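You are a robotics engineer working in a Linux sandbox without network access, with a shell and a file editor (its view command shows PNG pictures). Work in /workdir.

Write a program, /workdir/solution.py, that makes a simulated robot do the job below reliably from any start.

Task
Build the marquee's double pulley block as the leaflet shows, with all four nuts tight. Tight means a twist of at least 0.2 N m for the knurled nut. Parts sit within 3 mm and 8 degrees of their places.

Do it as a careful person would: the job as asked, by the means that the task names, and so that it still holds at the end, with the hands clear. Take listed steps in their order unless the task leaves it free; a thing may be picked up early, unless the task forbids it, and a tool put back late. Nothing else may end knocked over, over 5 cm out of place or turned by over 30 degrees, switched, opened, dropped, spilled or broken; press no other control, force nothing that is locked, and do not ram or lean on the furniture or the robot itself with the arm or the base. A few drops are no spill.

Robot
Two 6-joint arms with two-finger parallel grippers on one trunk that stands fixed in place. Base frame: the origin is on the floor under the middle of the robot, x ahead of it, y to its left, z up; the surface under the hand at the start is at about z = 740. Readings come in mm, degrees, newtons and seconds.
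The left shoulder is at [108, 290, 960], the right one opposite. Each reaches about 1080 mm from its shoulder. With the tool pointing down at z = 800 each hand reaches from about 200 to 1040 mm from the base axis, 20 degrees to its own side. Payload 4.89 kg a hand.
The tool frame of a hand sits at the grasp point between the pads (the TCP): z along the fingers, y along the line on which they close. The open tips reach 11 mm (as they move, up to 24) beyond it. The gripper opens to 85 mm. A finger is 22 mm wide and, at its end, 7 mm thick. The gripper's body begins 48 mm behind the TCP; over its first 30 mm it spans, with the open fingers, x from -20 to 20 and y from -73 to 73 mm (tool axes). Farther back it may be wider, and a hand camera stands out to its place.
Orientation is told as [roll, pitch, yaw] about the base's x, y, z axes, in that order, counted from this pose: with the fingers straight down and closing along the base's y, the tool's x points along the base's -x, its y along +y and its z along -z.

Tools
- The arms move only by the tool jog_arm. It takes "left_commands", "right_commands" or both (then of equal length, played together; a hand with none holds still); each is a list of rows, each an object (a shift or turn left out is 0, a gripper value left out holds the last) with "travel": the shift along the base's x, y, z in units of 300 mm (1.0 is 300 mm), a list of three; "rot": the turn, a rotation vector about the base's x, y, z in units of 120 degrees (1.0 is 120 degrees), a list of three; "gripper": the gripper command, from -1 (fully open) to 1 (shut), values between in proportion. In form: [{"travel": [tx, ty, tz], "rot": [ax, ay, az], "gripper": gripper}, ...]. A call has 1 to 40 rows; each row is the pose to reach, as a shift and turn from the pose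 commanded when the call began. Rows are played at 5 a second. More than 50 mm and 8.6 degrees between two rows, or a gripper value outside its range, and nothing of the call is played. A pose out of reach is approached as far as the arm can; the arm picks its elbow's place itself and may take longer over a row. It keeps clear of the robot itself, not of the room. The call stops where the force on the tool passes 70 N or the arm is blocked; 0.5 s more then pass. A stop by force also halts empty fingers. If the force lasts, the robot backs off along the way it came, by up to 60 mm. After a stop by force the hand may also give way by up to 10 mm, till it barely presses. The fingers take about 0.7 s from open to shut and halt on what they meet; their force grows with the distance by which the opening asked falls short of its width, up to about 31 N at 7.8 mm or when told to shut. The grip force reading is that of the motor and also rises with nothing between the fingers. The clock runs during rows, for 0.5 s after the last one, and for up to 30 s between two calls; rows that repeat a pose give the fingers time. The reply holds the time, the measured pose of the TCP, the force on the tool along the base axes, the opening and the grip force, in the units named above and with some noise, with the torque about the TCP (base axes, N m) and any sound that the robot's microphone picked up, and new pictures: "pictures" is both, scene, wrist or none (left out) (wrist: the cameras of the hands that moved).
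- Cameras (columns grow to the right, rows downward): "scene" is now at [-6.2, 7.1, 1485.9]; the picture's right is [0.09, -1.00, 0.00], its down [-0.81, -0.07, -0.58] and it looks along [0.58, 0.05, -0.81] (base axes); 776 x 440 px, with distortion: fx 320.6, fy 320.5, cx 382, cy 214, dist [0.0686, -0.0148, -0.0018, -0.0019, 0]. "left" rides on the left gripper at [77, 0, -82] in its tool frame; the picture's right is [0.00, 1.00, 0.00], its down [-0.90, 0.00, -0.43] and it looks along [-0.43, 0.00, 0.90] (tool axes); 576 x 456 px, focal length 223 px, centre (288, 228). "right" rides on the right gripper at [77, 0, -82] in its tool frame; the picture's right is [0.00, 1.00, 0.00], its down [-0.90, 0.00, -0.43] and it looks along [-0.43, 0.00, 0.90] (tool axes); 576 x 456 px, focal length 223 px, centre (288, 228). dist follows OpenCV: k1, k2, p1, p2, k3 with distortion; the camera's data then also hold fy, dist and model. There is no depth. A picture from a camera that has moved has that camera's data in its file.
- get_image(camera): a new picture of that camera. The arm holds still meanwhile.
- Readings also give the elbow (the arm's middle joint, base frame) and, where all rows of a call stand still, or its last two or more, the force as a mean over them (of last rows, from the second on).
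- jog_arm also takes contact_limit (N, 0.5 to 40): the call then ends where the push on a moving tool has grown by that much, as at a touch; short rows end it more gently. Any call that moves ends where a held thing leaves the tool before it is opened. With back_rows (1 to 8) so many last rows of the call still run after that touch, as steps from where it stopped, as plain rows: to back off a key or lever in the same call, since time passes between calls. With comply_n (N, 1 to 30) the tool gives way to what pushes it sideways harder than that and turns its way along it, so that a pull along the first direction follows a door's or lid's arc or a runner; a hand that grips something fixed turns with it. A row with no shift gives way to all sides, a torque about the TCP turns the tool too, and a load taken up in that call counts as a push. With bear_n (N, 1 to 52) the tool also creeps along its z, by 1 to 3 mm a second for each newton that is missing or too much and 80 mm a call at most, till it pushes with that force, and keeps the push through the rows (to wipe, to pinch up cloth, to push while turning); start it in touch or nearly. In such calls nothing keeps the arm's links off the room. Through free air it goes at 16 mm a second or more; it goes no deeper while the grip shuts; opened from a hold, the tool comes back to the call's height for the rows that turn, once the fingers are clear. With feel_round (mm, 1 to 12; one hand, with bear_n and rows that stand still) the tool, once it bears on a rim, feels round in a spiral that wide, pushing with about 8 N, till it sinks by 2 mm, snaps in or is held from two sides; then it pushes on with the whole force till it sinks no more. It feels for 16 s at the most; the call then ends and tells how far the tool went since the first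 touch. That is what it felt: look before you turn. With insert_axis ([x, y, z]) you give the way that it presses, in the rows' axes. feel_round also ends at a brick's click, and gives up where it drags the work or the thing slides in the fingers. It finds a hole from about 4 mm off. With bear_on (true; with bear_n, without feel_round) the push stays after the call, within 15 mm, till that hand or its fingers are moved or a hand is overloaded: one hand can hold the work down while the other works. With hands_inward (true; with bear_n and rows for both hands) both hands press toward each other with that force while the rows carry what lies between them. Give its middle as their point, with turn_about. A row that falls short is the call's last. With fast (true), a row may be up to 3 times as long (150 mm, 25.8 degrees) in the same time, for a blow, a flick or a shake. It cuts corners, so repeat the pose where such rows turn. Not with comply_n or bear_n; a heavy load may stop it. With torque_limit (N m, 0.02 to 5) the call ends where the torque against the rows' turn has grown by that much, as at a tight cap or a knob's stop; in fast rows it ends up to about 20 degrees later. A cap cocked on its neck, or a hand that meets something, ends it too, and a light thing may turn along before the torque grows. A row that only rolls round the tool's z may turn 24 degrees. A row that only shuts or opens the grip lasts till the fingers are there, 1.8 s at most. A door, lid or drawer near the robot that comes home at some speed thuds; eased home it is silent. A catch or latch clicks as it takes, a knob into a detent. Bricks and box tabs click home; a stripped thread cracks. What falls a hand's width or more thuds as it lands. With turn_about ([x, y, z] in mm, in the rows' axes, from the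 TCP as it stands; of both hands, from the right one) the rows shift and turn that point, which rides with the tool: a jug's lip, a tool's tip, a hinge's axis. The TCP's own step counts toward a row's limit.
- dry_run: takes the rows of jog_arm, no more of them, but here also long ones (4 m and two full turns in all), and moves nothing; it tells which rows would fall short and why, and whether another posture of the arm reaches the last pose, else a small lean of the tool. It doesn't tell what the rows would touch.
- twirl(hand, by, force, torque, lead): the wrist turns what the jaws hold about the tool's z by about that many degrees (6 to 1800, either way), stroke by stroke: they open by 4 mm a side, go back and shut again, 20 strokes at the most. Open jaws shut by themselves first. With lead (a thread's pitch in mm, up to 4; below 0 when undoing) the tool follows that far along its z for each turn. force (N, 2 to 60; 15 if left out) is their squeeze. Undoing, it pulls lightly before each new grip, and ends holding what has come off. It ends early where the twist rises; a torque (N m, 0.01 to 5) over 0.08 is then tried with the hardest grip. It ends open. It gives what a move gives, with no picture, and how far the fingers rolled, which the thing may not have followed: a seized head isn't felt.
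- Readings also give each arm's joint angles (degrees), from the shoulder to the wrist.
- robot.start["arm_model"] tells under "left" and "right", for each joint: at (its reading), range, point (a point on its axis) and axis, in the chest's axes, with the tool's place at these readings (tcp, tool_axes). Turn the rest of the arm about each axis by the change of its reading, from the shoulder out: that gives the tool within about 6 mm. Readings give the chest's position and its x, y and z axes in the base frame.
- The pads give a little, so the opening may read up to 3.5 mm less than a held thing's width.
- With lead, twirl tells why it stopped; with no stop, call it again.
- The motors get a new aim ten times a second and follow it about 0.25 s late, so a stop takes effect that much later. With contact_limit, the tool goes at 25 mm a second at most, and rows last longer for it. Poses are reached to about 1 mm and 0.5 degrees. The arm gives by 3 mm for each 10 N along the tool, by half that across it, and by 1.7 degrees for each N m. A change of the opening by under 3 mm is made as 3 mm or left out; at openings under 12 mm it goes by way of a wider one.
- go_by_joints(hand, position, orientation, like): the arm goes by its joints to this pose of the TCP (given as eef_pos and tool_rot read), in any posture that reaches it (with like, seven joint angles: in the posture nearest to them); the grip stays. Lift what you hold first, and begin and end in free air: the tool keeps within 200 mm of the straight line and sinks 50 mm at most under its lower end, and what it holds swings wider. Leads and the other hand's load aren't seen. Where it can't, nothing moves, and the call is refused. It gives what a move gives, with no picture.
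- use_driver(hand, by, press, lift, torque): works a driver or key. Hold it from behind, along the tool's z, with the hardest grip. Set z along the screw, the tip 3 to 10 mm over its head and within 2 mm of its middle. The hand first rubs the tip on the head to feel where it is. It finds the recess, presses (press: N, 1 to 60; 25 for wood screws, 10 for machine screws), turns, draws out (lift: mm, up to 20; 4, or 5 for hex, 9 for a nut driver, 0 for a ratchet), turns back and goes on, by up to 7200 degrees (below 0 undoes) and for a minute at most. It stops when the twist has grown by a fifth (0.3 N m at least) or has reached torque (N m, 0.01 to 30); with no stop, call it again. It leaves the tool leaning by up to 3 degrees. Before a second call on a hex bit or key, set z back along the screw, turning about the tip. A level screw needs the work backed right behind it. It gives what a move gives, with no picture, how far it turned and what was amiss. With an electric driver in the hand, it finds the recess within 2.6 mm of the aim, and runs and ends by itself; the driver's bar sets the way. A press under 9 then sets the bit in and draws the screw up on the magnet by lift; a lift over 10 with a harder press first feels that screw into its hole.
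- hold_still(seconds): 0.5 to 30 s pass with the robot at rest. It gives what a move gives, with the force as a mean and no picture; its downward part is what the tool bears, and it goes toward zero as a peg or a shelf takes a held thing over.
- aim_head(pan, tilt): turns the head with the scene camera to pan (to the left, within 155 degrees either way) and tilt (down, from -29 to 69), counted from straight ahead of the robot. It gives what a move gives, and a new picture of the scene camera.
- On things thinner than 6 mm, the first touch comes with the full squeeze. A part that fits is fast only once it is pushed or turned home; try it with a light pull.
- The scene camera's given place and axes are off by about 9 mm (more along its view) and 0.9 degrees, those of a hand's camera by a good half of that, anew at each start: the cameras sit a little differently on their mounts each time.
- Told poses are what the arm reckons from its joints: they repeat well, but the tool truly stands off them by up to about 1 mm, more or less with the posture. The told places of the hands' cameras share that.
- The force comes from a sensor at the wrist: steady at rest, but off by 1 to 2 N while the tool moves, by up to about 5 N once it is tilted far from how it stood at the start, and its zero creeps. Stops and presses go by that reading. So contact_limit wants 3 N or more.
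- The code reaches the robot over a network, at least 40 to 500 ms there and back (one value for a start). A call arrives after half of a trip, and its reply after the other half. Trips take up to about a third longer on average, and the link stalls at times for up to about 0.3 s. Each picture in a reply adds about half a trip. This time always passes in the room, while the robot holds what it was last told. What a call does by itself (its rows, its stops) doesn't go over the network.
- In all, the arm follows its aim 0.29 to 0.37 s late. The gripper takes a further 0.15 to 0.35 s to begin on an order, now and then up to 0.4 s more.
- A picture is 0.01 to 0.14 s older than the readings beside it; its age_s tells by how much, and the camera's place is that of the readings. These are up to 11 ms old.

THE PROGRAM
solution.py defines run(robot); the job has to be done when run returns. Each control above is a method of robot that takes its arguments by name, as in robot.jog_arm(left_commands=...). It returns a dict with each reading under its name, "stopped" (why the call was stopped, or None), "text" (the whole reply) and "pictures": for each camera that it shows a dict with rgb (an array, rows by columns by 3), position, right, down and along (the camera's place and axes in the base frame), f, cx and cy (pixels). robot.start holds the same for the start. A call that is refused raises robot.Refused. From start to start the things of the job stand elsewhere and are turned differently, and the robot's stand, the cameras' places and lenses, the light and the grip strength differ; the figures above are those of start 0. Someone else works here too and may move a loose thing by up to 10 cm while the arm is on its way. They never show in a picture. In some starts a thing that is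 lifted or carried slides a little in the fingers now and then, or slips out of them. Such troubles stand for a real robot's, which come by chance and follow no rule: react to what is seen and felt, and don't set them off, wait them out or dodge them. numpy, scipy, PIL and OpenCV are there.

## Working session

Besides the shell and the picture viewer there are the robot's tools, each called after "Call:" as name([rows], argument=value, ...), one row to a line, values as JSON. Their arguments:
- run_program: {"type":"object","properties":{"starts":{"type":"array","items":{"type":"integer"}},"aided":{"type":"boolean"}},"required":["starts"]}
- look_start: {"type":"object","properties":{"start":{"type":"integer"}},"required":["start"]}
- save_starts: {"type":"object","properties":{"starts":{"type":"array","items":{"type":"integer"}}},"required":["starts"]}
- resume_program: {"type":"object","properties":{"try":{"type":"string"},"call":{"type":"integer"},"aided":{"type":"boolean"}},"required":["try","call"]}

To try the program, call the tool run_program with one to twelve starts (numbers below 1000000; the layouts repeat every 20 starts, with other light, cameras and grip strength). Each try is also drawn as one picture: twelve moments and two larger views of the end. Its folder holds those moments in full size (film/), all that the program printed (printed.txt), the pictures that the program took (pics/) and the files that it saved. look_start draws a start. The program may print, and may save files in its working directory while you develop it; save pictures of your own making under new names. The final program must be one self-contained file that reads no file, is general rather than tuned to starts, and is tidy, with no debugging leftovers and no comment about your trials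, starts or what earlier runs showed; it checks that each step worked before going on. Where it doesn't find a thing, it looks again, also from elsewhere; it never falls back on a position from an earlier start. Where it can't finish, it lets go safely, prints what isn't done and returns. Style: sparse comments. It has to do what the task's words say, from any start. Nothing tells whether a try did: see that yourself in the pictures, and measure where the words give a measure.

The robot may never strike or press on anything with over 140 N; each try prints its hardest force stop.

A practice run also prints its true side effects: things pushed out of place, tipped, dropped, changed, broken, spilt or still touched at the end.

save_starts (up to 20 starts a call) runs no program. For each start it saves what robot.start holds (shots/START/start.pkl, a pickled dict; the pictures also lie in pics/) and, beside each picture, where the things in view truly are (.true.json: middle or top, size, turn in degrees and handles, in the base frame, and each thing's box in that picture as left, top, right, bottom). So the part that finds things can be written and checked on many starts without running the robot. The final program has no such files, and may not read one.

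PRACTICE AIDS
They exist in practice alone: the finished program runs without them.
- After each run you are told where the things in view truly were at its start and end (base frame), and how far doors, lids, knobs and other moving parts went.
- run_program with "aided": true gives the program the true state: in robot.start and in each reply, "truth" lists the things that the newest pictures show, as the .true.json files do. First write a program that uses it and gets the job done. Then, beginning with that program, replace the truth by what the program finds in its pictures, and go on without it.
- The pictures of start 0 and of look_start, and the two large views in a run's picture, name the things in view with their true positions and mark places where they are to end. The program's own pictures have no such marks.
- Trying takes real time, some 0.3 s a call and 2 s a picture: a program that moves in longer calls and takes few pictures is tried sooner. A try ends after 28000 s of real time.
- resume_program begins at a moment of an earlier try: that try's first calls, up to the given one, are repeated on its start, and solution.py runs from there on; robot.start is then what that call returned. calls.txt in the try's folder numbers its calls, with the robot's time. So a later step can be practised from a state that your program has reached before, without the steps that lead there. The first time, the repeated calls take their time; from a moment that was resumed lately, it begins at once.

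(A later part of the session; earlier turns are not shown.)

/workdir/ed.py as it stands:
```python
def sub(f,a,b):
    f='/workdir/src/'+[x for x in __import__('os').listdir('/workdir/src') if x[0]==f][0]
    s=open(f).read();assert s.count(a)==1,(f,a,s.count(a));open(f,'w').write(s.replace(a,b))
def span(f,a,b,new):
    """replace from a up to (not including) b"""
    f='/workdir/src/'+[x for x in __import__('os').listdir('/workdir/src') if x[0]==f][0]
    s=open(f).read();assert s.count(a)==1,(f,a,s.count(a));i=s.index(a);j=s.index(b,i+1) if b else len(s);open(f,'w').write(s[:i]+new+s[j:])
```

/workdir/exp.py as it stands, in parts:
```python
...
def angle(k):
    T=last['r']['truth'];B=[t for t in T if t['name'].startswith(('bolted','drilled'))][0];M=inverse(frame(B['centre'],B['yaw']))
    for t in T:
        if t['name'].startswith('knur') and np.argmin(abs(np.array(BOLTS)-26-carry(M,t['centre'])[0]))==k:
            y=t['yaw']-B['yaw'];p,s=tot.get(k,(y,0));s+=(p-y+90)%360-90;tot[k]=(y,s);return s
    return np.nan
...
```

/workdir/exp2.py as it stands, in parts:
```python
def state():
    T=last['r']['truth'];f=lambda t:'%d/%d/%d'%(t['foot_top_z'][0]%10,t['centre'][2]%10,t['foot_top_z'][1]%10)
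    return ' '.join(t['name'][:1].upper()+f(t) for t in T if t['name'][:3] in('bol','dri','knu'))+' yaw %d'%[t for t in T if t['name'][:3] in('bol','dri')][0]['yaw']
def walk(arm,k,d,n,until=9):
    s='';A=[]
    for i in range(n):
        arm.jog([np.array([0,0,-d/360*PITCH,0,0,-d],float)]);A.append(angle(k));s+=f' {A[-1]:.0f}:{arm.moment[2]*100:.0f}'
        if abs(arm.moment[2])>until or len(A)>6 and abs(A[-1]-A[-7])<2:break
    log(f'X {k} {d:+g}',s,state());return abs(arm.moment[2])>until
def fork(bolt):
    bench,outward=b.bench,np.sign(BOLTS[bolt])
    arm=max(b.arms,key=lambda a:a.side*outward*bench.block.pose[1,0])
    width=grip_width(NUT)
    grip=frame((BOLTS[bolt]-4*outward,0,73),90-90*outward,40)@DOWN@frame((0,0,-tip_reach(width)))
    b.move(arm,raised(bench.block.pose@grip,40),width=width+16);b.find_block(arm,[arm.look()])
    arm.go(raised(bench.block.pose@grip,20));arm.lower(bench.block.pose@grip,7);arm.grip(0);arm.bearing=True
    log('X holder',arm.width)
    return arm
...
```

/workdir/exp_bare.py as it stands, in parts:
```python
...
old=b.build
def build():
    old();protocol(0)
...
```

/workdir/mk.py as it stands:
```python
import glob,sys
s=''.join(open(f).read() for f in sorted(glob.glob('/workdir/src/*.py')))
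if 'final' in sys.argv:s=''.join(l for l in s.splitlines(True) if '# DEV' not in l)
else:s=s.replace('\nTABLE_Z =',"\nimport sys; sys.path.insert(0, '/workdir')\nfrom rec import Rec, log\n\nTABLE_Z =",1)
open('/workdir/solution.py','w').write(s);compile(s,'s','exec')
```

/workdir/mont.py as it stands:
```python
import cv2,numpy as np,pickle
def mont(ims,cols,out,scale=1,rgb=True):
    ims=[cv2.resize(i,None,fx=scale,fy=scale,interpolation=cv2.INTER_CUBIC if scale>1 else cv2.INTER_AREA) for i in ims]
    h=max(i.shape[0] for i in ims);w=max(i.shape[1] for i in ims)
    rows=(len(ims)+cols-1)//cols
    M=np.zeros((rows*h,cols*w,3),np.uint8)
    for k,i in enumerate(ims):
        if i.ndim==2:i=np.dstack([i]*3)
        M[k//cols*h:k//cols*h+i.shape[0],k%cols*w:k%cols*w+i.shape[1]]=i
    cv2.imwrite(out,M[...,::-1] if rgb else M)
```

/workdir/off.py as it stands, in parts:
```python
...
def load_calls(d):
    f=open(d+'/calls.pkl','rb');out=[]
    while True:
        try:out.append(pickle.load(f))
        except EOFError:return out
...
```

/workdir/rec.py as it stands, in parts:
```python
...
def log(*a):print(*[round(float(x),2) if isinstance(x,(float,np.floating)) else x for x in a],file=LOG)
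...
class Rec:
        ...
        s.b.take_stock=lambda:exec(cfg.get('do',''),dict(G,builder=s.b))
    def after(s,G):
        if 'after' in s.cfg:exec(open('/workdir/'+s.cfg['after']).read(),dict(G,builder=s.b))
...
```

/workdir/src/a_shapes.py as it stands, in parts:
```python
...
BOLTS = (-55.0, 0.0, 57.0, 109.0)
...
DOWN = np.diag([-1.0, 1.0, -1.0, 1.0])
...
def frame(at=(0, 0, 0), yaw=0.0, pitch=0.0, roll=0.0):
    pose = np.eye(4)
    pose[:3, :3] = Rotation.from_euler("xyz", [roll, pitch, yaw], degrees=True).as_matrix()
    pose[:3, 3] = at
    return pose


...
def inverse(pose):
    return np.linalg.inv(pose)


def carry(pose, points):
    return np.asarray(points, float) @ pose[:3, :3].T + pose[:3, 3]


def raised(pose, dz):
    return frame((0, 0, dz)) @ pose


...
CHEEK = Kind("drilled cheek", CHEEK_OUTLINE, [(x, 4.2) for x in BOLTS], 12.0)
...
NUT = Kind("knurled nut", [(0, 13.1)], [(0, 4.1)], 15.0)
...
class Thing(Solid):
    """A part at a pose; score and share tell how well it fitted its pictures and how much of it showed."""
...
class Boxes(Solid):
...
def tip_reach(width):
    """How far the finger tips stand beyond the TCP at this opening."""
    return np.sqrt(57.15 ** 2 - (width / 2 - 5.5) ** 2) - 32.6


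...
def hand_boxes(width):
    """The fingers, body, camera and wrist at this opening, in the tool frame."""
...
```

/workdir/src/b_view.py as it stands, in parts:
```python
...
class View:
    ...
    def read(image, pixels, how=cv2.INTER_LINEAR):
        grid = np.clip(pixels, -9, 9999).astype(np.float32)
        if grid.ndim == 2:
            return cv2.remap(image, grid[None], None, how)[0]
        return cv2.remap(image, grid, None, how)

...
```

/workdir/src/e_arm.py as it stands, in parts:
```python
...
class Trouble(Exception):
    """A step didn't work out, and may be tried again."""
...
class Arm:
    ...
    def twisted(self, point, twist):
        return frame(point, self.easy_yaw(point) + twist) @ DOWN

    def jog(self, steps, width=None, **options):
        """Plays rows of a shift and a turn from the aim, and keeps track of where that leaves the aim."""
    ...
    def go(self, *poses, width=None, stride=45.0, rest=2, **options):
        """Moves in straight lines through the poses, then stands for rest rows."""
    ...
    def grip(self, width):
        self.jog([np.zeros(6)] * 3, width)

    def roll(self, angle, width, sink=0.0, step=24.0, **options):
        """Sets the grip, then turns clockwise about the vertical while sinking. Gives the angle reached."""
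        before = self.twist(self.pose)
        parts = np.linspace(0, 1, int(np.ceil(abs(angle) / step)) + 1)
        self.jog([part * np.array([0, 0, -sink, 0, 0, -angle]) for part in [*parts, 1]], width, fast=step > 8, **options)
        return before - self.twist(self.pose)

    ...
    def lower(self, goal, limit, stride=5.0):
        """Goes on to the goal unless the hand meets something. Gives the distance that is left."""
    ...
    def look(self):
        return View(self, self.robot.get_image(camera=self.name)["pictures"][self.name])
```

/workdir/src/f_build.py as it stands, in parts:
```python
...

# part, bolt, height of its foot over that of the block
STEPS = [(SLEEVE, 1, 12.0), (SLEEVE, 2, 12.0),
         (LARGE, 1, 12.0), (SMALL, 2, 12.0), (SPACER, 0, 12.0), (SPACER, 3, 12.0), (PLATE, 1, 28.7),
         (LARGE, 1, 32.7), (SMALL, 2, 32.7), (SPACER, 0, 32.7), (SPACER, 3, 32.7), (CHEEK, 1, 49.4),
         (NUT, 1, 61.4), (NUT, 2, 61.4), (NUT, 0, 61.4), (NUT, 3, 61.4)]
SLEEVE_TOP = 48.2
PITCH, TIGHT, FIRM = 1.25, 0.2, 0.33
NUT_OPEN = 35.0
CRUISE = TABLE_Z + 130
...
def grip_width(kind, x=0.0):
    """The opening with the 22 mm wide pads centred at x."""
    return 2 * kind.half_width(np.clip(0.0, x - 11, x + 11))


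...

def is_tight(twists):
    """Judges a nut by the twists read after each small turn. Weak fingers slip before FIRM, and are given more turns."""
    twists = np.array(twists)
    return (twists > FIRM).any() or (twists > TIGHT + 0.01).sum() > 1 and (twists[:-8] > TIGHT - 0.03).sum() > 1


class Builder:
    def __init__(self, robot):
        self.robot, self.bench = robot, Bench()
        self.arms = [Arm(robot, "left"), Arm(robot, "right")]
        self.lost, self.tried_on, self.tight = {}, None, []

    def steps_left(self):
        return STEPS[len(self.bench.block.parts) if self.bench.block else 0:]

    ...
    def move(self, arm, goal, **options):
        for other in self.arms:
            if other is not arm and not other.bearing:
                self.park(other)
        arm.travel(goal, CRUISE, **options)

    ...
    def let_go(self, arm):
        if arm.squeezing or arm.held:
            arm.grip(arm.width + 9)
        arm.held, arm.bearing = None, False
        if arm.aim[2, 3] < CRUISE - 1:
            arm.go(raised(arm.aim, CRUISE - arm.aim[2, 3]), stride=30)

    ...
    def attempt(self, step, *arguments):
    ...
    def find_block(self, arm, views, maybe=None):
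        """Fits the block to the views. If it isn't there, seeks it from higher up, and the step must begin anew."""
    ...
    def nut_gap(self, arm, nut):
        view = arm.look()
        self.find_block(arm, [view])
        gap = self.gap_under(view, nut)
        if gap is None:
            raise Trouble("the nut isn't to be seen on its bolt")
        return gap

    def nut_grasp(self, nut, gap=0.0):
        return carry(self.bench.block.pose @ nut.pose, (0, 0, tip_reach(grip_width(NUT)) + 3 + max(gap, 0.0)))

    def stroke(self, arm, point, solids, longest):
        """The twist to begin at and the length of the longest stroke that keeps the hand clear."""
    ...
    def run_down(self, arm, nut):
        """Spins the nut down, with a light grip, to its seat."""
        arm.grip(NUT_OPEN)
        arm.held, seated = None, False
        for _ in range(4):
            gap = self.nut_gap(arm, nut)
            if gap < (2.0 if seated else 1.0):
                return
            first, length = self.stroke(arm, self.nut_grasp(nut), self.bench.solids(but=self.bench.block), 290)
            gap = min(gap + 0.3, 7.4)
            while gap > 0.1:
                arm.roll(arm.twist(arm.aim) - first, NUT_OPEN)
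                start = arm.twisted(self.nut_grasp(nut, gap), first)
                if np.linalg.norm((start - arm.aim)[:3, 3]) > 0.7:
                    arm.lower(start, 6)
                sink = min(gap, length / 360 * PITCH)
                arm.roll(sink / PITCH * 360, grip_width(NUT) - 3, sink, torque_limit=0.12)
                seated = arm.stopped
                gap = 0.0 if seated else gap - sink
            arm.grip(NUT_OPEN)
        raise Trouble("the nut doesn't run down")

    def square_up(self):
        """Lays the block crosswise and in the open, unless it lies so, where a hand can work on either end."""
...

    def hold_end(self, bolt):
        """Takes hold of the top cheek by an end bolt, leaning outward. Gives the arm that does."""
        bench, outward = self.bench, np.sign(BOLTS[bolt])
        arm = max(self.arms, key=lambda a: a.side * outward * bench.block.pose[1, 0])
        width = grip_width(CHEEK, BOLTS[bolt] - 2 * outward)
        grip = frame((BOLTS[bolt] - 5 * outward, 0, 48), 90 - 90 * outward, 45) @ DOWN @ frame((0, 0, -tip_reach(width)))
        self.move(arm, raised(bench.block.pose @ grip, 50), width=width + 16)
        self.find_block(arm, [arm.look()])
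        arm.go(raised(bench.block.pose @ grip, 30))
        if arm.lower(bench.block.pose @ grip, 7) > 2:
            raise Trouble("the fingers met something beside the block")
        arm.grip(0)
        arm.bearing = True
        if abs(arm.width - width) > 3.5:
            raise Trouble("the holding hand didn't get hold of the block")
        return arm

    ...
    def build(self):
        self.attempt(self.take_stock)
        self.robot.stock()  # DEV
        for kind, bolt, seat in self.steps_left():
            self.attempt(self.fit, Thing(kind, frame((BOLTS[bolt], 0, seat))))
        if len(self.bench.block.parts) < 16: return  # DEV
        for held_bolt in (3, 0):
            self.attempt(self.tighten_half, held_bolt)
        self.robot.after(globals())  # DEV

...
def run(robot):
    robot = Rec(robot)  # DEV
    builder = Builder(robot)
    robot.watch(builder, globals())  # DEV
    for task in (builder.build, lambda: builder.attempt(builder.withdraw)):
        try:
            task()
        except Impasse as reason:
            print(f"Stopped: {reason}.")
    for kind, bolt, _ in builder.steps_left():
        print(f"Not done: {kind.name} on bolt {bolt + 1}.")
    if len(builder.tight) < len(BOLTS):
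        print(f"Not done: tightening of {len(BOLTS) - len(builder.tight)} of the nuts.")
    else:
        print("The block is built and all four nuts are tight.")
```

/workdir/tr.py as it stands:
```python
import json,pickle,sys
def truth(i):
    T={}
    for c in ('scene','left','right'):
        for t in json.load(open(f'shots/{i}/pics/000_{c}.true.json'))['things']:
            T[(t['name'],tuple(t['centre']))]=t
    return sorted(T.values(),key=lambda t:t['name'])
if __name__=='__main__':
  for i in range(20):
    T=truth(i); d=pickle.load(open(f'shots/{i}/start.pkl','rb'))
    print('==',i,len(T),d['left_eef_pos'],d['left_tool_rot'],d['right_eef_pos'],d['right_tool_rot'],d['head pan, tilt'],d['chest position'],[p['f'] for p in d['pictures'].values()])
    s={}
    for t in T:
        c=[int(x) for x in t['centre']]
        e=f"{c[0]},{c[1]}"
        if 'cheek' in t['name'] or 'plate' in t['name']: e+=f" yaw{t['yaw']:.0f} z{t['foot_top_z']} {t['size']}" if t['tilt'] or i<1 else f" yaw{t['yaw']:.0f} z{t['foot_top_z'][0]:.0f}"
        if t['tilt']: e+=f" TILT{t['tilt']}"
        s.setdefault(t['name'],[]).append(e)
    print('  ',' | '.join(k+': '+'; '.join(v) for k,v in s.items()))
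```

View /workdir/pics/leaf.png

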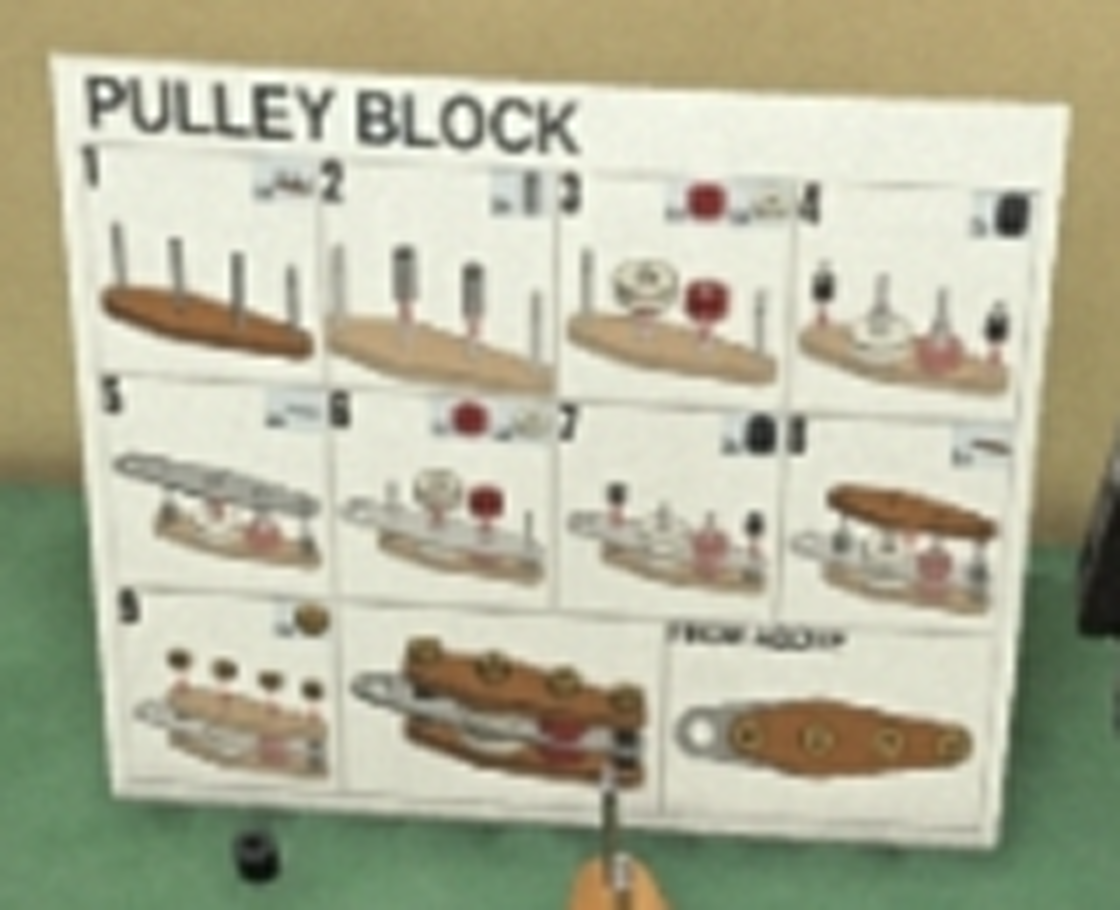

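```bash
cd /workdir && cp -r src src_bak4 && python - <<'E'
from ed import *
span('f','def is_tight','class Builder','')
sub('f','PITCH, TIGHT, FIRM = 1.25, 0.2, 0.33\nNUT_OPEN = 35.0','PITCH = 1.25\nSNUG, TIGHT, AMPLE, FIRM = 0.12, 0.2, 0.28, 0.36\nNUT_OPEN, HOLD_OPEN = 35.0, 56.0')
sub('f','sink, torque_limit=0.12)','sink, torque_limit=SNUG)')
sub('f','self.lost, self.tried_on, self.tight = {}, None, []','self.lost, self.tried_on, self.twists = {}, None, {}')
span('f','    def hold_end','    def build','''    def hold_pose(self, end, kind):
        """The pose, leaning outward, and the opening to hold an end bolt's nut or the cheek under it."""
        outward = np.sign(BOLTS[end])
        width, height = (grip_width(NUT), 73) if kind is NUT else (grip_width(CHEEK, BOLTS[end] - outward), 54)
        tips = frame((BOLTS[end] - 4 * outward, 0, height), 90 - 90 * outward, 45)
        return self.bench.block.pose @ tips @ DOWN @ frame((0, 0, -tip_reach(width))), width

    def hold(self, arm, end, kind):
        """Takes hold of the block; of a nut too lightly to undo it."""
        pose, width = self.hold_pose(end, kind)
        if arm.bearing:
            arm.grip(HOLD_OPEN)
        arm.bearing = True
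        if arm.lower(pose, 7) > 2:
            raise Trouble("the fingers met something beside the block")
        arm.grip(width - 4 if kind is NUT else 0)
        if abs(arm.width - width) > 3:
            raise Trouble("the holding hand didn't get hold of the block")

    def twist_hard(self, arm, first):
        """Turns a nut by small steps, till it is firm or the fingers have slipped on it. Gives the highest twist."""
        idle, readings = arm.moment[2], []
        arm.grip(0)
        while len(readings) < 14 and max(readings, default=idle) - idle < FIRM:
            arm.jog([np.array([0, 0, 0, 0, 0, -4.0])])
            readings.append(arm.moment[2])
        on_nut = abs(arm.width - grip_width(NUT)) < 2 and np.linalg.norm(arm.force[:2]) < 12
        arm.roll(arm.twist(arm.aim) - first, NUT_OPEN)
        log("X TWISTS", np.array(readings), idle, arm.moment[2], on_nut)  # DEV
        if not on_nut:
            raise Trouble("the hand met something else while it turned a nut")
        return max(readings) - (idle + arm.moment[2]) / 2

    def tighten(self, arm, nut, holder, end):
        """Tightens a nut and gives the twist that it took."""
        solids = self.bench.solids(but=self.bench.block) + [Boxes(holder.pose, hand_boxes(HOLD_OPEN))]
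        first, length = self.stroke(arm, self.nut_grasp(nut), solids, 240)
        self.move(arm, arm.twisted(self.nut_grasp(nut, 20), first), width=NUT_OPEN)
        self.nut_gap(arm, nut)
        if arm.lower(arm.twisted(self.nut_grasp(nut), first), 6) > 2:
            raise Trouble("the fingers met something beside the nut")
        for _ in range(600 // length):
            arm.roll(length, 0, step=12, torque_limit=SNUG)
            seated = arm.stopped
            arm.roll(arm.twist(arm.aim) - first, NUT_OPEN)
            if seated:
                break
        twist = self.twist_hard(arm, first)
        if twist < SNUG:
            raise Trouble("a nut doesn't come to its seat")
        if twist < AMPLE:
            # Weak fingers slip early. The nut turns on more easily while the cheek under it is held.
            self.hold(holder, end, CHEEK)
            arm.roll(self.boost.pop(0), 0, step=5)
            arm.roll(arm.twist(arm.aim) - first, NUT_OPEN)
            self.hold(holder, end, NUT)
            twist = self.twist_hard(arm, first)
        self.robot.check(arm)  # DEV
        self.let_go(arm)
        return twist

    def loose_nuts(self):
        return [bolt for bolt in range(len(BOLTS)) if self.twists.get(bolt, 0.0) < TIGHT]

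    def tighten_pair(self, bolts, end):
        """Tightens the nuts on two bolts, while the other hand holds the far end."""
        bolts = [bolt for bolt in bolts if bolt in self.loose_nuts()]
        if not bolts:
            return
        log("===== tighten", end)  # DEV
        self.square_up()
        arm, holder = sorted(self.arms, key=lambda a: a.side * BOLTS[end] * self.bench.block.pose[1, 0])
        self.move(holder, raised(self.hold_pose(end, NUT)[0], 35), width=HOLD_OPEN)
        self.find_block(holder, [holder.look()])
        holder.go(raised(self.hold_pose(end, NUT)[0], 20))
        self.hold(holder, end, NUT)
        for bolt in bolts:
            self.twists[bolt] = self.tighten(arm, Thing(NUT, frame((BOLTS[bolt], 0, NUT_SEAT))), holder, end)

''')
sub('f','''        for held_bolt in (3, 0):
            self.attempt(self.tighten_half, held_bolt)
''','''        for bolts, end in [((1, 0), 3), ((2, 3), 0)] * 2:
            self.attempt(self.tighten_pair, bolts, end)
''')
span('f','    if len(builder.tight) < len(BOLTS)',None,'''    for bolt, twist in sorted(builder.twists.items()):
        print(f"The nut on bolt {bolt + 1} took a twist of {twist:.2f} N m.")
    for bolt in builder.loose_nuts():
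        print(f"Not done: tightening the nut on bolt {bolt + 1}.")
''')
sub('f','''# part, bolt, height of its foot over that of the block
''','''SLEEVE_TOP, NUT_SEAT = 48.2, 61.4
# part, bolt, height of its foot over that of the block
''')
sub('f','''(NUT, 1, 61.4), (NUT, 2, 61.4), (NUT, 0, 61.4), (NUT, 3, 61.4)]
SLEEVE_TOP = 48.2
''','''(NUT, 1, NUT_SEAT), (NUT, 2, NUT_SEAT), (NUT, 0, NUT_SEAT), (NUT, 3, NUT_SEAT)]
''')
s=open('rec.py').read()
s=s.replace("    def after(s,G):","    def check(s,arm):pass\n    def after(s,G):")
open('rec.py','w').write(s)
s=open('exp2.py').read()
s=s[:s.index('def fork')]+'''b.boost=[12,45,20,20]+[20]*9
def which(arm):return int(np.argmin(abs(np.array(BOLTS)-carry(inverse(b.bench.block.pose),arm.pose[:3,3])[0])))
def check(arm):
    k=which(arm);arm.roll(30,NUT_OPEN);arm.grip(0);log('X zero',arm.moment[2],angle(k));walk(arm,k,-3,8);arm.grip(NUT_OPEN)
R.check=check
def spy(name):
    old=getattr(b,name)
    def new(arm,*a):
        A=lambda:[round(angle(k)) if angle(k)==angle(k) else None for k in range(4)]
        x=A();r=old(arm,*a);log('X',name,x,A(),r,arm.width,state());return r
    setattr(b,name,new)
spy('hold');spy('twist_hard')
'''
open('exp2.py','w').write(s)
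E
python mk.py; grep -n "def hand_boxes" -A22 src/a_shapes.py
```

```text
245:def hand_boxes(width):
246-    """The fingers, body, camera and wrist at this opening, in the tool frame."""
247-    y, tip = width / 2, tip_reach(width)
248-    finger = [((-11, 11), (y, y + 8), (tip - 18, tip)), ((-11, 11), (y, y + 16), (tip - 38, tip - 18)),
249-              ((-18, 18), (y, y + 30), (-48, tip - 38))]
250-    return finger + [(x, (-high, -low), z) for x, (low, high), z in finger] + [
251-        ((-38, 38), (-73, 73), (-110, -48)), ((38, 102), (-25, 25), (-110, -62)), ((-48, 48), (-48, 48), (-280, -110))]
252-
253-
254-@lru_cache
255-def hand_points(width):
256-    return np.vstack([box_skin(box, 6 if box[2][0] > -60 else 18) for box in hand_boxes(width)])
257-
258-
259-def clearance(tool, width, solids, most):
260-    points = carry(tool, hand_points(width))
261-    return min([most] + [s.distance(points).min() for s in solids if s.distance(tool[:3, 3]) < 150 + 3 * tilt_of(tool)])
262-
263-
```

Call:
resume_program(try="012_start35", call=510, aided=true)

```text
start 35: the program ran to its end; ended at 1372 s after 245 calls; force stops 0; side effects: none; picture: runs/023_start35/film.png
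truly, at the start (base frame, mm): bolted cheek middle [628.0, 204.0, 779.0], turned 159.0 degrees; axle sleeve middle [479.0, 217.0, 758.0], turned -179.0 degrees; axle sleeve middle [462.0, 328.0, 758.0], turned 130.0 degrees; large sheave middle [751.0, 377.0, 748.0], turned 145.0 degrees; small sheave middle [532.0, 357.0, 748.0], turned -67.0 degrees; spacer middle [513.0, -74.0, 748.0], turned 154.0 degrees; spacer middle [667.0, 91.0, 748.0], turned -84.0 degrees; large sheave middle [427.0, 239.0, 748.0], turned -178.0 degrees; small sheave middle [527.0, 75.0, 748.0], turned -6.0 degrees; spacer middle [486.0, -26.0, 748.0], turned -177.0 degrees; spacer middle [557.0, -208.0, 749.0], turned 9.0 degrees; eye plate middle [714.0, -246.0, 758.0], turned -107.0 degrees; drilled cheek middle [549.0, -181.0, 759.0], turned -178.0 degrees; knurled nut middle [690.0, -19.0, 747.0], turned -116.0 degrees; knurled nut middle [526.0, -327.0, 747.0], turned -162.0 degrees; knurled nut middle [451.0, 134.0, 747.0], turned 88.0 degrees
truly, at the end (base frame, mm): bolted cheek middle [636.0, 141.0, 779.0], turned 87.0 degrees; large sheave middle [635.0, 114.0, 760.0], turned 52.0 degrees; large sheave middle [634.0, 114.0, 781.0], turned 108.0 degrees; eye plate middle [635.0, 120.0, 771.0], turned 87.0 degrees; drilled cheek middle [636.0, 141.0, 796.0], turned 87.0 degrees; knurled nut middle [631.0, 60.0, 809.0], turned 109.0 degrees; knurled nut middle [641.0, 223.0, 809.0], turned -74.0 degrees; knurled nut middle [634.0, 115.0, 809.0], turned -4.0 degrees; knurled nut middle [638.0, 172.0, 809.0], turned -3.0 degrees
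The nut on bolt 1 took a twist of 0.24 N m.
The nut on bolt 2 took a twist of 0.27 N m.
The nut on bolt 3 took a twist of 0.21 N m.
The nut on bolt 4 took a twist of 0.28 N m.
```

```bash
cd /workdir; grep "^X\|^stroke\|TROUB" runs/023_start35/log.txt | cut -c1-230
```

```text
X hold [0, 0, 0, 0] [0, 1, 0, 0] None 26.0 B0/9/7 D0/6/2 K2/9/7 K2/9/7 K2/0/7 K2/9/7 yaw 90
stroke (np.float64(8.737785663906061), np.int64(150)) 24
X TWISTS [0.13 0.14 0.15 0.09 0.14 0.14 0.25 0.24 0.18 0.17 0.15 0.19 0.25 0.29] 0.02 0.0 True
X twist_hard [0, 69, 0, 0] [0, 84, 0, -1] 0.28 34.8 B0/9/7 D0/6/2 K2/9/7 K2/9/7 K2/9/7 K2/9/7 yaw 88
X hold [0, 84, 0, -1] [0, 84, 0, -1] None 34.5 B0/9/7 D0/6/2 K2/9/7 K2/9/7 K2/9/7 K2/9/7 yaw 88
X hold [0, 96, 0, -1] [0, 96, 0, -1] None 26.0 B0/9/7 D0/6/2 K2/9/7 K2/9/7 K2/9/7 K2/9/7 yaw 88
X TWISTS [0.26 0.19 0.2  0.18 0.26 0.29 0.23 0.19 0.16 0.17 0.22 0.28 0.25 0.21] 0.01 0.02 True
X twist_hard [0, 96, 0, -1] [0, 96, 0, -2] 0.27 35.6 B0/9/7 D0/6/2 K2/9/7 K2/9/7 K2/9/7 K2/9/7 yaw 87
X zero 0.1 96.0
X 1 -3  96:-15 96:-10 96:-14 96:-16 96:-13 95:-26 95:-20 B0/9/7 D0/6/2 K2/9/7 K2/9/7 K2/9/7 K2/9/7 yaw 87
stroke (np.float64(38.063195230356676), np.int64(150)) 24
X TWISTS [0.08 0.13 0.15 0.22 0.27 0.18 0.16 0.13 0.18 0.25 0.23 0.21 0.17 0.1 ] 0.01 0.0 True
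X twist_hard [54, 95, -1, -2] [62, 95, -1, -2] 0.27 34.8 B0/9/7 D0/6/2 K2/9/7 K2/9/7 K2/9/7 K2/9/7 yaw 87
X hold [62, 95, -1, -2] [62, 95, -1, -2] None 34.5 B0/9/7 D0/6/2 K2/9/7 K2/9/7 K2/9/7 K2/9/7 yaw 87
X hold [107, 95, -1, -2] [107, 95, -1, -2] None 26.0 B0/9/7 D0/6/2 K2/9/7 K2/9/7 K2/9/7 K2/9/7 yaw 87
X TWISTS [0.12 0.13 0.11 0.14 0.22 0.2  0.12 0.15 0.2  0.26 0.23 0.19 0.15 0.1 ] 0.03 0.02 True
X twist_hard [107, 95, -1, -2] [107, 95, -1, -2] 0.24 34.8 B0/9/7 D0/6/2 K2/9/7 K2/9/7 K2/9/7 K2/9/7 yaw 87
X zero 0.08 107.0
X 0 -3  107:-16 106:-14 106:-9 106:-11 106:-16 106:-23 106:-25 B0/9/7 D0/6/2 K2/9/7 K2/9/7 K2/9/7 K2/9/7 yaw 87
X hold [106, 95, -1, -2] [106, 95, -1, -2] None 26.0 B0/9/7 D0/6/2 K2/9/7 K2/9/7 K2/9/7 K2/9/7 yaw 87
stroke (np.float64(14.659412881593516), np.int64(60)) 21
X TWISTS [0.19 0.17 0.11 0.15 0.22 0.24 0.18 0.14 0.09 0.13 0.19 0.19 0.16 0.11] -0.01 0.0 True
X twist_hard [106, 95, -1, -2] [106, 95, -1, -2] 0.24 34.8 B0/9/7 D0/6/2 K2/9/7 K2/9/7 K2/9/7 K2/9/7 yaw 87
X hold [106, 95, -1, -2] [106, 95, -1, -2] None 40.0 B0/9/7 D0/6/2 K2/9/7 K2/9/7 K2/9/7 K2/9/7 yaw 87
X hold [106, 95, -1, -2] [106, 95, -1, -2] None 26.0 B0/9/7 D0/6/2 K2/9/7 K2/9/7 K2/9/7 K2/9/7 yaw 87
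X TWISTS [0.18 0.15 0.11 0.16 0.19 0.19 0.17 0.14 0.06 0.12 0.17 0.18 0.14 0.1 ] -0.01 -0.02 True
X twist_hard [106, 95, -1, -2] [106, 95, -1, -2] 0.21 34.8 B0/9/7 D0/6/2 K2/9/7 K2/9/7 K2/9/7 K2/9/7 yaw 87
X zero 0.0 -1.0
X 2 -3  -1:-16 -1:-14 -1:-12 -1:-14 -1:-21 -1:-26 -1:-21 B0/9/7 D0/6/2 K2/9/7 K2/9/7 K2/9/7 K2/9/7 yaw 87
stroke (np.float64(35.50100384933626), np.int64(120)) 24
X TWISTS [0.07 0.09 0.1  0.12 0.16 0.18 0.21 0.17 0.12 0.09 0.18 0.23 0.18 0.14] -0.02 -0.04 True
X twist_hard [106, 96, -1, 35] [107, 96, -1, 53] 0.26 35.2 B0/9/7 D0/6/2 K2/9/7 K2/9/7 K2/9/7 K2/9/7 yaw 87
X hold [107, 96, -1, 53] [107, 96, -1, 53] None 41.6 B0/9/7 D0/6/2 K2/9/7 K2/9/7 K2/9/7 K2/9/7 yaw 87
X hold [107, 96, -1, 72] [106, 95, -1, 72] None 26.0 B0/9/7 D0/6/2 K2/9/7 K2/9/7 K2/9/7 K2/9/7 yaw 86
X TWISTS [0.22 0.17 0.17 0.11 0.21 0.27 0.11 0.16 0.12 0.09 0.17 0.25 0.18 0.14] -0.01 -0.01 True
X twist_hard [106, 95, -1, 72] [106, 96, -1, 73] 0.28 35.6 B0/9/7 D0/6/2 K2/9/7 K2/9/7 K2/9/7 K2/9/7 yaw 87
X zero -0.08 73.0
X 3 -3  73:-16 73:-9 72:-15 72:-16 72:-22 72:-22 72:-18 B0/9/7 D0/6/2 K2/9/7 K2/9/7 K2/9/7 K2/9/7 yaw 87
```

```bash
cd /workdir && grep -n "=====" runs/012_start35/log.txt | tail -7; python tn.py 016_35 | grep nut2 | cut -c1-200 | head -12; python tn.py 017_35 | grep nut2 | cut -c1-300 | head; python tn.py 023_35 | grep nut2 | cut -c1-300
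```

```text
930:===== tighten 0
942:===== tighten 0
975:===== tighten 0
987:===== tighten 0
1032:===== tighten 0
1044:===== tighten 0
1080:===== tighten 0
#661 nut2  | open 0: -1 
#663 nut2  210>4(-0.13)! | open -4: 3 
#669 nut2  8>11(0.08) 8>18(0.12) 8>25(0.13) 8>33(0.15) 8>40(0.12) | open -39: 40 
#675 nut2  8>40(0.07) 8>41(0.11) 8>44(0.20) 8>44(0.10) 8>44(0.15) | open -40: 44 
#681 nut2  8>44(0.12) 8>44(0.18) 8>44(0.19) 8>44(0.10) 8>44(0.14) | open -40: 44 
#687 nut2  8>44(0.13) 8>44(0.20) 8>45(0.17) 8>45(0.12) 8>44(0.16) | open -40: 44 
#690 nut2  8>44(0.13) 8>45(0.20) | open -16: 44 
#766 nut2  | open 0: 44 
#777 nut2  3>47(0.02) 3>50(0.05) 3>52(0.06) 3>55(0.07) 3>58(0.09) 3>61(0.07) 3>64(0.09) | open -0: 65 
#642 nut2  | open -0: -1 
#644 nut2  210>-1(-0.13)! | open -1: -1 
#660 nut2  -0>-1(-0.03) 4>-1(0.19) 4>-1(0.17) 4>-1(0.11) 4>-1(0.15) 4>-1(0.22) 4>-1(0.24) 4>-1(0.18) 4>-1(0.14) 4>-1(0.09) 4>-1(0.13) 4>-1(0.19) 4>-1(0.19) 4>-1(0.16) 4>-1(0.11) | open -55: -1 
#665 nut2  20>-1(0.21) | open -20: -1 
#684 nut2  -0>-1(-0.01) 4>-1(0.18) 4>-1(0.15) 4>-1(0.11) 4>-1(0.16) 4>-1(0.19) 4>-1(0.19) 4>-1(0.17) 4>-1(0.14) 4>-1(0.06) 4>-1(0.12) 4>-1(0.17) 4>-1(0.18) 4>-1(0.14) 4>-1(0.10) | open -56: -1 
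#685 nut2  | open 30: -1 
#694 nut2  -0>-1(0.00) -3>-1(-0.16) -3>-1(-0.14) -3>-1(-0.12) -3>-1(-0.14) -3>-1(-0.21) -3>-1(-0.26) -3>-1(-0.21) | open -0: -1 
```

```bash
cd /workdir && awk '/===== knurled nut \[57/{f=1} /===== knurled nut \[-55/{f=0} f' runs/012_start35/log.txt | tail -32 | cut -c1-190
```

```text
  #396 756s/1230 jog l 15 0,0,-1 {'fast': True, 'torq': 0.12} -> 599.1,217.9,829.1 -0.1,0.1,-147.2 F 0.3,0.1,-0.6 M 0.02,-0.01,-0.03 w 26.0 6  
  #397 760s/1237 jog l 15 0,0,-0 {'fast': True} -> 599.2,217.9,829.2 0,0.2,142.7 F 0,-0.2,-0.6 M 0.04,-0.05,-0.01 w 35.6 0  
  #398 762s/1246 jog l 5 0,0,-0.2 {'fast': True, 'torq': 0.12} -> 599.1,218,829 0,0.2,80.1 F 0.6,0.6,-0.5 M -0.06,0.01,-0.01 w 26.0 6  
  #399 764s/1250 jog l 3 0,0,0  -> 599.1,218,829 0,0.2,80.1 F 0.68,0.55,-0.52 M -0.07,0.02,-0.02 w 35.2 0  
  #400 pic left ('bolted ', [628.0, 207.0, 779.0], 159.0) ('knurled', [652.0, 197.0, 810.0], 162.0)
block [652.32 197.81 740.65] 158.89 q 0.78 0.97
GAP [ 0.    0.   -0.76 -0.    0.   -0.  ] 0.55 1.0
GAP [ 0.01 -0.01 16.19 -0.    0.   -0.  ] 0.15 1.0
TROUBLE the nut isn't to be seen on its bolt
  #401 766s/1252 jog l 4 0,0,41.1  -> 599.1,218.2,870.3 0,0.2,80.1 F -0.14,-0.04,-0.68 M 0.04,-0.04,-0.03 w 35.2 0  
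===== knurled nut [57.   0.  61.4]
  #402 pic left ('bolted ', [628.0, 207.0, 779.0], 159.0) ('knurled', [652.0, 197.0, 810.0], 162.0)
block [652.35 198.07 740.51] 158.87 q 0.79 0.98
GAP [ 0.   -0.    0.06  0.    0.   -0.  ] 0.65 1.0
  #403 767s/1255 jog l 3 0,0,0  -> 599.1,218.2,870.2 0,0.2,80.1 F 0.12,-0.09,-0.98 M 0,-0.03,-0.03 w 35.2 0  
  #404 pic left ('bolted ', [628.0, 207.0, 779.0], 159.0) ('knurled', [652.0, 197.0, 810.0], 162.0)
block [652.35 198.07 740.44] 158.87 q 0.79 0.98
GAP [ 0.   -0.    1.07  0.    0.    0.  ] 0.73 1.0
stroke (np.float64(39.9), np.int64(150)) 29
  #405 769s/1257 jog l 5 0,0,-0 {'fast': True} -> 599.1,218.2,870.2 0.1,0.2,143 F 0.3,0.2,-1 M -0.01,-0.01,-0.04 w 35.2 0  
  #406 772s/1260 jog l 10 0.1,0.5,-39.9 {'cont': 6} -> 599.4,218,830.1 0.1,0.2,142.9 F 0.48,-0.11,-0.19 M 0.05,-0.03,0 w 35.2 0  
  #407 777s/1285 jog l 15 0,0,-1 {'fast': True, 'torq': 0.12} -> 598.8,218.2,829.1 0,-0.1,-147.2 F 0,0.2,-0.4 M 0.02,0.03,0.04 w 25.6 5  
  #408 781s/1291 jog l 15 0,0,-0 {'fast': True} -> 598.8,218.1,829.2 -0.1,-0.1,142.8 F 0.1,0.3,-0.3 M -0.02,-0.04,-0.03 w 35.2 0  
  #409 785s/1307 jog l 7 0,0,-0.4 {'fast': True, 'torq': 0.12} -> 598.9,218.3,828.9 0.1,0.1,38.9 F -0.1,0.5,-0.1 M 0,0.02,0.01 w 26.0 6  
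  #410 787s/1312 jog l 3 0,0,0  -> 598.9,218.3,828.9 0.1,0.1,38.9 F 0.19,0.16,-0.15 M -0.01,-0.01,-0.02 w 35.6 0  
  #411 pic left ('bolted ', [629.0, 207.0, 779.0], 157.0) ('knurled', [653.0, 197.0, 810.0], 160.0)
block [652.59 197.1  740.24] 156.76 q 0.82 0.69
GAP [-0.    0.   -0.51 -0.    0.   -0.  ] 0.73 1.0
  #412 789s/1314 jog l 4 0,0,41.1  -> 599.3,218.2,870.1 0.1,0.1,38.9 F -0.16,0.02,-0.73 M -0.02,-0.06,-0.04 w 35.6 0  
  #413 pic left ('bolted ', [629.0, 207.0, 779.0], 157.0) ('knurled', [653.0, 197.0, 810.0], 160.0)
block [652.92 197.12 740.5 ] 156.81 q 0.81 0.89
GAP [-0.    0.   -1.02 -0.    0.   -0.  ] 0.88 1.0
```

```bash
cd /workdir && grep -A1 "===== \(knur\|tigh\)" runs/012_start35/log.txt | grep -v "^--" | cut -c1-60 | head -20;  ./lg 012_35 374 398 170; python - <<'E'
from off import *
for n,name,kw,r in load_calls('runs/012_start35'):
    if n in(413,420,445,450,480,490,500,505,510):print(n,[(t['name'][:4],t['centre'],t['yaw'],t['foot_top_z']) for t in r.get('truth',[]) if t['name'][:4] in('knur','bolt') and t['centre'][2]>770])
E
```

```text
===== knurled nut [ 0.   0.  61.4]
plans [(5.6, 'left', array([597.58,  59.1 , 739.83])), (5.6,
===== knurled nut [57.   0.  61.4]
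plans [(5.6, 'left', array([596.88,  59.53, 739.83])), (5.6,
===== knurled nut [57.   0.  61.4]
  #402 pic left ('bolted ', [628.0, 207.0, 779.0], 159.0) ('
===== knurled nut [-55.    0.   61.4]
plans [(5.6, 'left', array([690.01, -18.83, 739.83])), (5.0,
===== knurled nut [-55.    0.   61.4]
  #431 816s/1365 jog l 4 35.8,-32.1,-70.4  -> 703.8,175.4,87
===== knurled nut [109.    0.   61.4]
plans [(5.0, 'left', array([ 526.06, -326.17,  739.84]))]
===== knurled nut [109.    0.   61.4]
  #475 927s/1647 jog l 6 -115.8,32.5,-70.1  -> 552.7,240.7,8
===== tighten 3
  #500 1003s/1879 jog l 12 92.8,-39.3,-6.8  -> 645.2,201.4,8
===== tighten 3
  #537 1116s/2371 jog l 4 -0.4,-0.6,-15.8  -> 640.1,232.1,85
===== tighten 3
  #540 1121s/2375 jog l 13 104.2,-115.4,-7.6  -> 744.2,117.6
 #374 689s/1043 l 13 2,157.9,102.6 -> 598.8,217.6,869.2 -0.1,0.5,-10.5 F 0.2,-0.8,-0.72 M 0.17,-0.04,-0.03 w 26.0 21 
 #375 690s/1045 l 3 0.1,-0.1,-17.1 -> 599,217.3,852 -0.1,-0.1,-10.5 F 0.46,-0.47,-0.96 M 0.08,-0.06,-0.01 w 26.0 20 
 #376 pic left
held [ -0.12 0.2 -26.56 0.16 -0.23 20. ] + [-0.18 0.14 0. -0. -0. -0. ] q 0.8 0.75
block [652.47 197.62 740.51] 159.65 q 0.83 0.75
 #377 692s/1048 l 4 0.2,-0,-5.4 -> 599.1,217.1,846.6 -0.1,0,-10.5 F 0.5,-0.55,-0.52 M 0.12,0.01,-0.01 w 26.0 20 
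 #378 694s/1053 l 7 0.1,0,-6 -> 599.4,217.2,840.9 -0.1,0,-10.5 F -0.04,-0.05,0.04 M 0,-0.06,0 w 26.0 21 
PROBE knurled nut 77.0 [0. 0.] 0.56 [-0.01 0.06 -0.26 -0.05 -0.14 0.11]
 #379 695s/1058 l 3 -0,-0,-4.6 -> 599.3,217.3,835.6 -0.1,0.4,-10.1 F -0.16,-0.37,-0.92 M 0.02,0.04,0.03 w 26.0 21 STOP 3 : CONTACT 
SEAT knurled nut 0.49
 #380 697s/1061 l 3 0,0,0 -> 599.3,217.3,835.6 -0.1,0.4,-10.1 F -0.1,-0.15,-0.56 M 0.08,-0.09,0 w 34.8 0 
 #381 pic left
block [652.51 197.78 740.62] 159.36 q 0.8 0.83
GAP [-0. -0. 6.97 -0. 0. -0. ] 0.77 1.0
stroke ((39.9), (150)) 29
 #382 700s/1065 l 9 0,0,-0 -> 598.9,217.4,835.3 -0.2,0.4,143 F 0.6,-0.6,-0.5 M 0.11,0.03,-0.02 w 34.8 0 
 #383 701s/1066 l 3 -0.1,0.6,0.6 -> 599.1,217.5,836.4 0.1,0,143 F 0.1,-0.67,-0.55 M 0.12,-0.05,-0.01 w 34.8 0 
 #384 705s/1082 l 15 0,0,-1 -> 599.1,217.9,835.4 0,0.1,-147.3 F -0.8,0,-0.2 M 0.06,-0.13,-0.02 w 26.0 5 
 #385 709s/1087 l 15 0,0,-0 -> 599.2,217.9,835.7 0.1,0.1,143.1 F 0.2,-0.1,-0.5 M 0.04,-0.03,-0.03 w 35.2 0 
 #386 714s/1111 l 15 0,0,-1 -> 599.3,218.1,834.7 -0.1,-0.1,-147.1 F 0.4,-0.7,0.3 M 0.13,-0.04,-0.01 w 25.6 6 
 #387 718s/1115 l 15 0,0,-0 -> 599.2,218.1,834.4 -0.1,0.1,143.1 F 0.6,0.2,-0.8 M 0,0.04,0 w 35.6 0 
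 #388 722s/1130 l 15 0,0,-1 -> 599.4,218.3,833.4 -0.1,0,-146.9 F -0.1,-0.5,-0.6 M 0.08,-0.08,-0.02 w 25.6 4 
 #389 727s/1137 l 15 0,0,-0 -> 599.3,218.3,833.6 -0.1,0.3,142.8 F 0.3,-0.2,-1 M 0.06,-0.01,-0.02 w 35.2 0 
 #390 731s/1154 l 15 0,0,-1 -> 599.3,218.2,831.7 -0.1,0,-147.5 F 0.3,0,-0.8 M 0,-0.02,-0.01 w 25.6 5 
 #391 735s/1160 l 15 0,0,-0 -> 599.3,218.3,831.8 -0.1,0,143.2 F 0.3,-0.2,-0.8 M 0.05,-0.02,-0.01 w 35.2 0 
 #392 739s/1178 l 15 0,0,-1 -> 599.3,218.3,830.8 -0.1,0,-147.3 F 0.2,0.2,-0.4 M 0.01,-0.02,-0.04 w 26.0 6 
 #393 743s/1183 l 15 0,0,-0 -> 599.4,218.3,830.9 0,0.1,142.9 F -0.6,-0.2,-0.8 M 0.05,-0.13,-0.03 w 35.6 0 
 #394 748s/1205 l 15 0,0,-1 -> 599.1,217.9,830.1 0,0.1,-147.3 F 0.7,0.4,0 M -0.02,0.04,-0.04 w 26.0 6 
 #395 752s/1211 l 15 0,0,-0 -> 599,218,830.1 0,0.1,142.8 F -0.1,-0.3,-0.4 M 0.06,-0.06,-0.02 w 35.2 0 
 #396 756s/1230 l 15 0,0,-1 -> 599.1,217.9,829.1 -0.1,0.1,-147.2 F 0.3,0.1,-0.6 M 0.02,-0.01,-0.03 w 26.0 6 
 #397 760s/1237 l 15 0,0,-0 -> 599.2,217.9,829.2 0,0.2,142.7 F 0,-0.2,-0.6 M 0.04,-0.05,-0.01 w 35.6 0 
 #398 762s/1246 l 5 0,0,-0.2 -> 599.1,218,829 0,0.2,80.1 F 0.6,0.6,-0.5 M -0.06,0.01,-0.01 w 26.0 6 
413 [('bolt', [629.0, 207.0, 779.0], 157.0, [740.0, 817.0]), ('knur', [653.0, 197.0, 810.0], 160.0, [802.0, 817.0])]
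420 [('bolt', [629.0, 207.0, 779.0], 157.0, [740.0, 817.0]), ('knur', [653.0, 197.0, 810.0], 160.0, [802.0, 817.0])]
445 [('bolt', [630.0, 207.0, 779.0], 157.0, [740.0, 817.0]), ('knur', [704.0, 176.0, 812.0], -129.0, [804.0, 819.0]), ('knur', [654.0, 197.0, 810.0], 160.0, [802.0, 817.0])]
450 [('bolt', [630.0, 207.0, 779.0], 157.0, [740.0, 817.0]), ('knur', [704.0, 176.0, 810.0], 11.0, [802.0, 817.0]), ('knur', [654.0, 197.0, 810.0], 160.0, [802.0, 817.0])]
480 [('bolt', [629.0, 208.0, 779.0], 157.0, [740.0, 817.0]), ('knur', [704.0, 176.0, 809.0], -75.0, [802.0, 817.0]), ('knur', [553.0, 240.0, 817.0], 35.0, [809.0, 824.0]), ('knur', [653.0, 198.0, 810.0], 160.0, [802.0, 817.0])]
490 [('bolt', [629.0, 208.0, 779.0], 157.0, [740.0, 817.0]), ('knur', [704.0, 176.0, 809.0], -75.0, [802.0, 817.0]), ('knur', [553.0, 240.0, 812.0], 29.0, [804.0, 819.0]), ('knur', [653.0, 198.0, 810.0], 160.0, [802.0, 817.0])]
500 [('bolt', [629.0, 208.0, 779.0], 157.0, [740.0, 817.0]), ('knur', [703.0, 176.0, 809.0], -75.0, [802.0, 817.0]), ('knur', [553.0, 241.0, 809.0], 67.0, [802.0, 817.0]), ('knur', [653.0, 198.0, 810.0], 160.0, [802.0, 817.0])]
505 [('bolt', [640.0, 135.0, 796.0], 90.0, [740.0, 851.0]), ('knur', [641.0, 61.0, 840.0], -142.0, [830.0, 851.0]), ('knur', [639.0, 222.0, 811.0], 1.0, [801.0, 821.0]), ('knur', [640.0, 115.0, 831.0], 94.0, [821.0, 840.0])]
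510 [('bolt', [640.0, 138.0, 779.0], 90.0, [740.0, 817.0]), ('knur', [640.0, 57.0, 809.0], -142.0, [802.0, 817.0]), ('knur', [640.0, 221.0, 809.0], 1.0, [802.0, 817.0]), ('knur', [640.0, 112.0, 810.0], 94.0, [802.0, 817.0])]
```

```bash
cd /workdir && python tn.py 016_35 | cut -c1-150 | head -48
```

```text
#520 nut1  | open 0: 1 
#522 nut1  230>127(-0.10)! | open -126: 127 
#528 nut1  8>135(0.12) 8>142(0.13) 8>149(0.18) 8>155(0.14) 8>162(0.15) | open -40: 162 
#534 nut1  8>162(0.11) 8>163(0.14) 8>164(0.14) 8>164(0.12) 8>165(0.17) | open -40: 165 
#540 nut1  8>166(0.11) 8>166(0.08) 8>167(0.11) 8>171(0.17) 8>171(0.11) | open -40: 172 
#546 nut1  8>172(0.15) 8>172(0.14) 8>172(0.12) 8>173(0.16) 8>173(0.14) | open -40: 173 
#552 nut1  8>174(0.17) 8>175(0.17) 8>175(0.08) 8>175(0.18) 8>176(0.15) | open -40: 176 
#558 nut1  8>176(0.18) 8>177(0.20) 8>178(0.12) 8>178(0.15) 8>179(0.17) | open -40: 179 
#564 nut1  8>179(0.13) 8>180(0.18) 8>180(0.14) 8>181(0.11) 8>181(0.19) | open -40: 181 
#570 nut1  8>182(0.10) 8>182(0.16) 8>183(0.10) 8>183(0.12) 8>184(0.20) | open -40: 184 
#583 nut1  | open -0: 184 
#585 nut1  170>184(-0.10)! | open -1: 184 
#591 nut1  8>184(0.27) 8>184(0.13) 8>184(0.15) 8>184(0.22) 8>184(0.20) | open -39: 184 
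#597 nut1  8>184(0.20) 8>184(0.15) 8>184(0.17) 8>184(0.20) 8>184(0.15) | open -40: 184 
#603 nut1  8>184(0.21) 8>184(0.15) 8>184(0.19) 8>184(0.20) 8>184(0.14) | open -40: 184 
#609 nut1  8>184(0.22) 8>184(0.11) 8>184(0.19) 8>184(0.20) 8>184(0.14) | open -40: 184 
#615 nut1  8>184(0.22) 8>184(0.13) 8>184(0.16) 8>184(0.21) 8>184(0.22) | open -40: 184 
#621 nut1  8>184(0.22) 8>184(0.14) 8>184(0.13) 8>184(0.21) 8>184(0.18) | open -40: 184 
#623 nut1  8>184(0.23) | open -8: 184 
#627 nut0  | open 0: 0 
#629 nut0  240>154(-0.08)! | open -155: 154 
#635 nut0  8>161(0.12) 8>169(0.12) 8>173(0.16) 8>173(0.12) 8>173(0.26) | open -39: 173 
#641 nut0  8>173(0.16) 8>173(0.27) 8>173(0.18) 8>173(0.10) 8>173(0.23) | open -40: 173 
#647 nut0  8>173(0.15) 8>173(0.25) 8>173(0.17) 8>173(0.13) 8>173(0.22) | open -40: 173 
#661 nut2  | open 0: -1 
#663 nut2  210>4(-0.13)! | open -4: 3 
#669 nut2  8>11(0.08) 8>18(0.12) 8>25(0.13) 8>33(0.15) 8>40(0.12) | open -39: 40 
#675 nut2  8>40(0.07) 8>41(0.11) 8>44(0.20) 8>44(0.10) 8>44(0.15) | open -40: 44 
#681 nut2  8>44(0.12) 8>44(0.18) 8>44(0.19) 8>44(0.10) 8>44(0.14) | open -40: 44 
#687 nut2  8>44(0.13) 8>44(0.20) 8>45(0.17) 8>45(0.12) 8>44(0.16) | open -40: 44 
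#690 nut2  8>44(0.13) 8>45(0.20) | open -16: 44 
#694 nut3  | open -0: 1 
#696 nut3  240>143(-0.11)! | open -142: 142 
#702 nut3  8>149(0.09) 8>157(0.11) 8>165(0.10) 8>173(0.12) 8>181(0.23) | open -39: 181 
#708 nut3  8>181(0.12) 8>181(0.18) 8>181(0.18) 8>181(0.09) 8>181(0.25) | open -40: 181 
#714 nut3  8>181(0.09) 8>181(0.17) 8>181(0.17) 8>181(0.11) 8>181(0.24) | open -40: 181 
#727 nut1  | open -0: 184 
#738 nut1  3>184(0.17) 3>184(0.15) 3>184(0.18) 3>184(0.25) 3>186(0.12) 3>189(0.11) 3>192(0.15) | open -0: 192 
#742 nut0  | open 0: 173 
#753 nut0  3>173(0.24) 3>173(0.23) 3>173(0.17) 3>173(0.17) 3>173(0.19) 3>173(0.24) 3>173(0.28) | open -0: 173 
#766 nut2  | open 0: 44 
#777 nut2  3>47(0.02) 3>50(0.05) 3>52(0.06) 3>55(0.07) 3>58(0.09) 3>61(0.07) 3>64(0.09) | open -0: 65 
#781 nut3  | open -0: 181 
#792 nut3  3>181(0.13) 3>181(0.10) 3>181(0.14) 3>182(0.07) 3>185(0.07) 3>187(0.09) 3>191(0.09) | open -0: 191 
```

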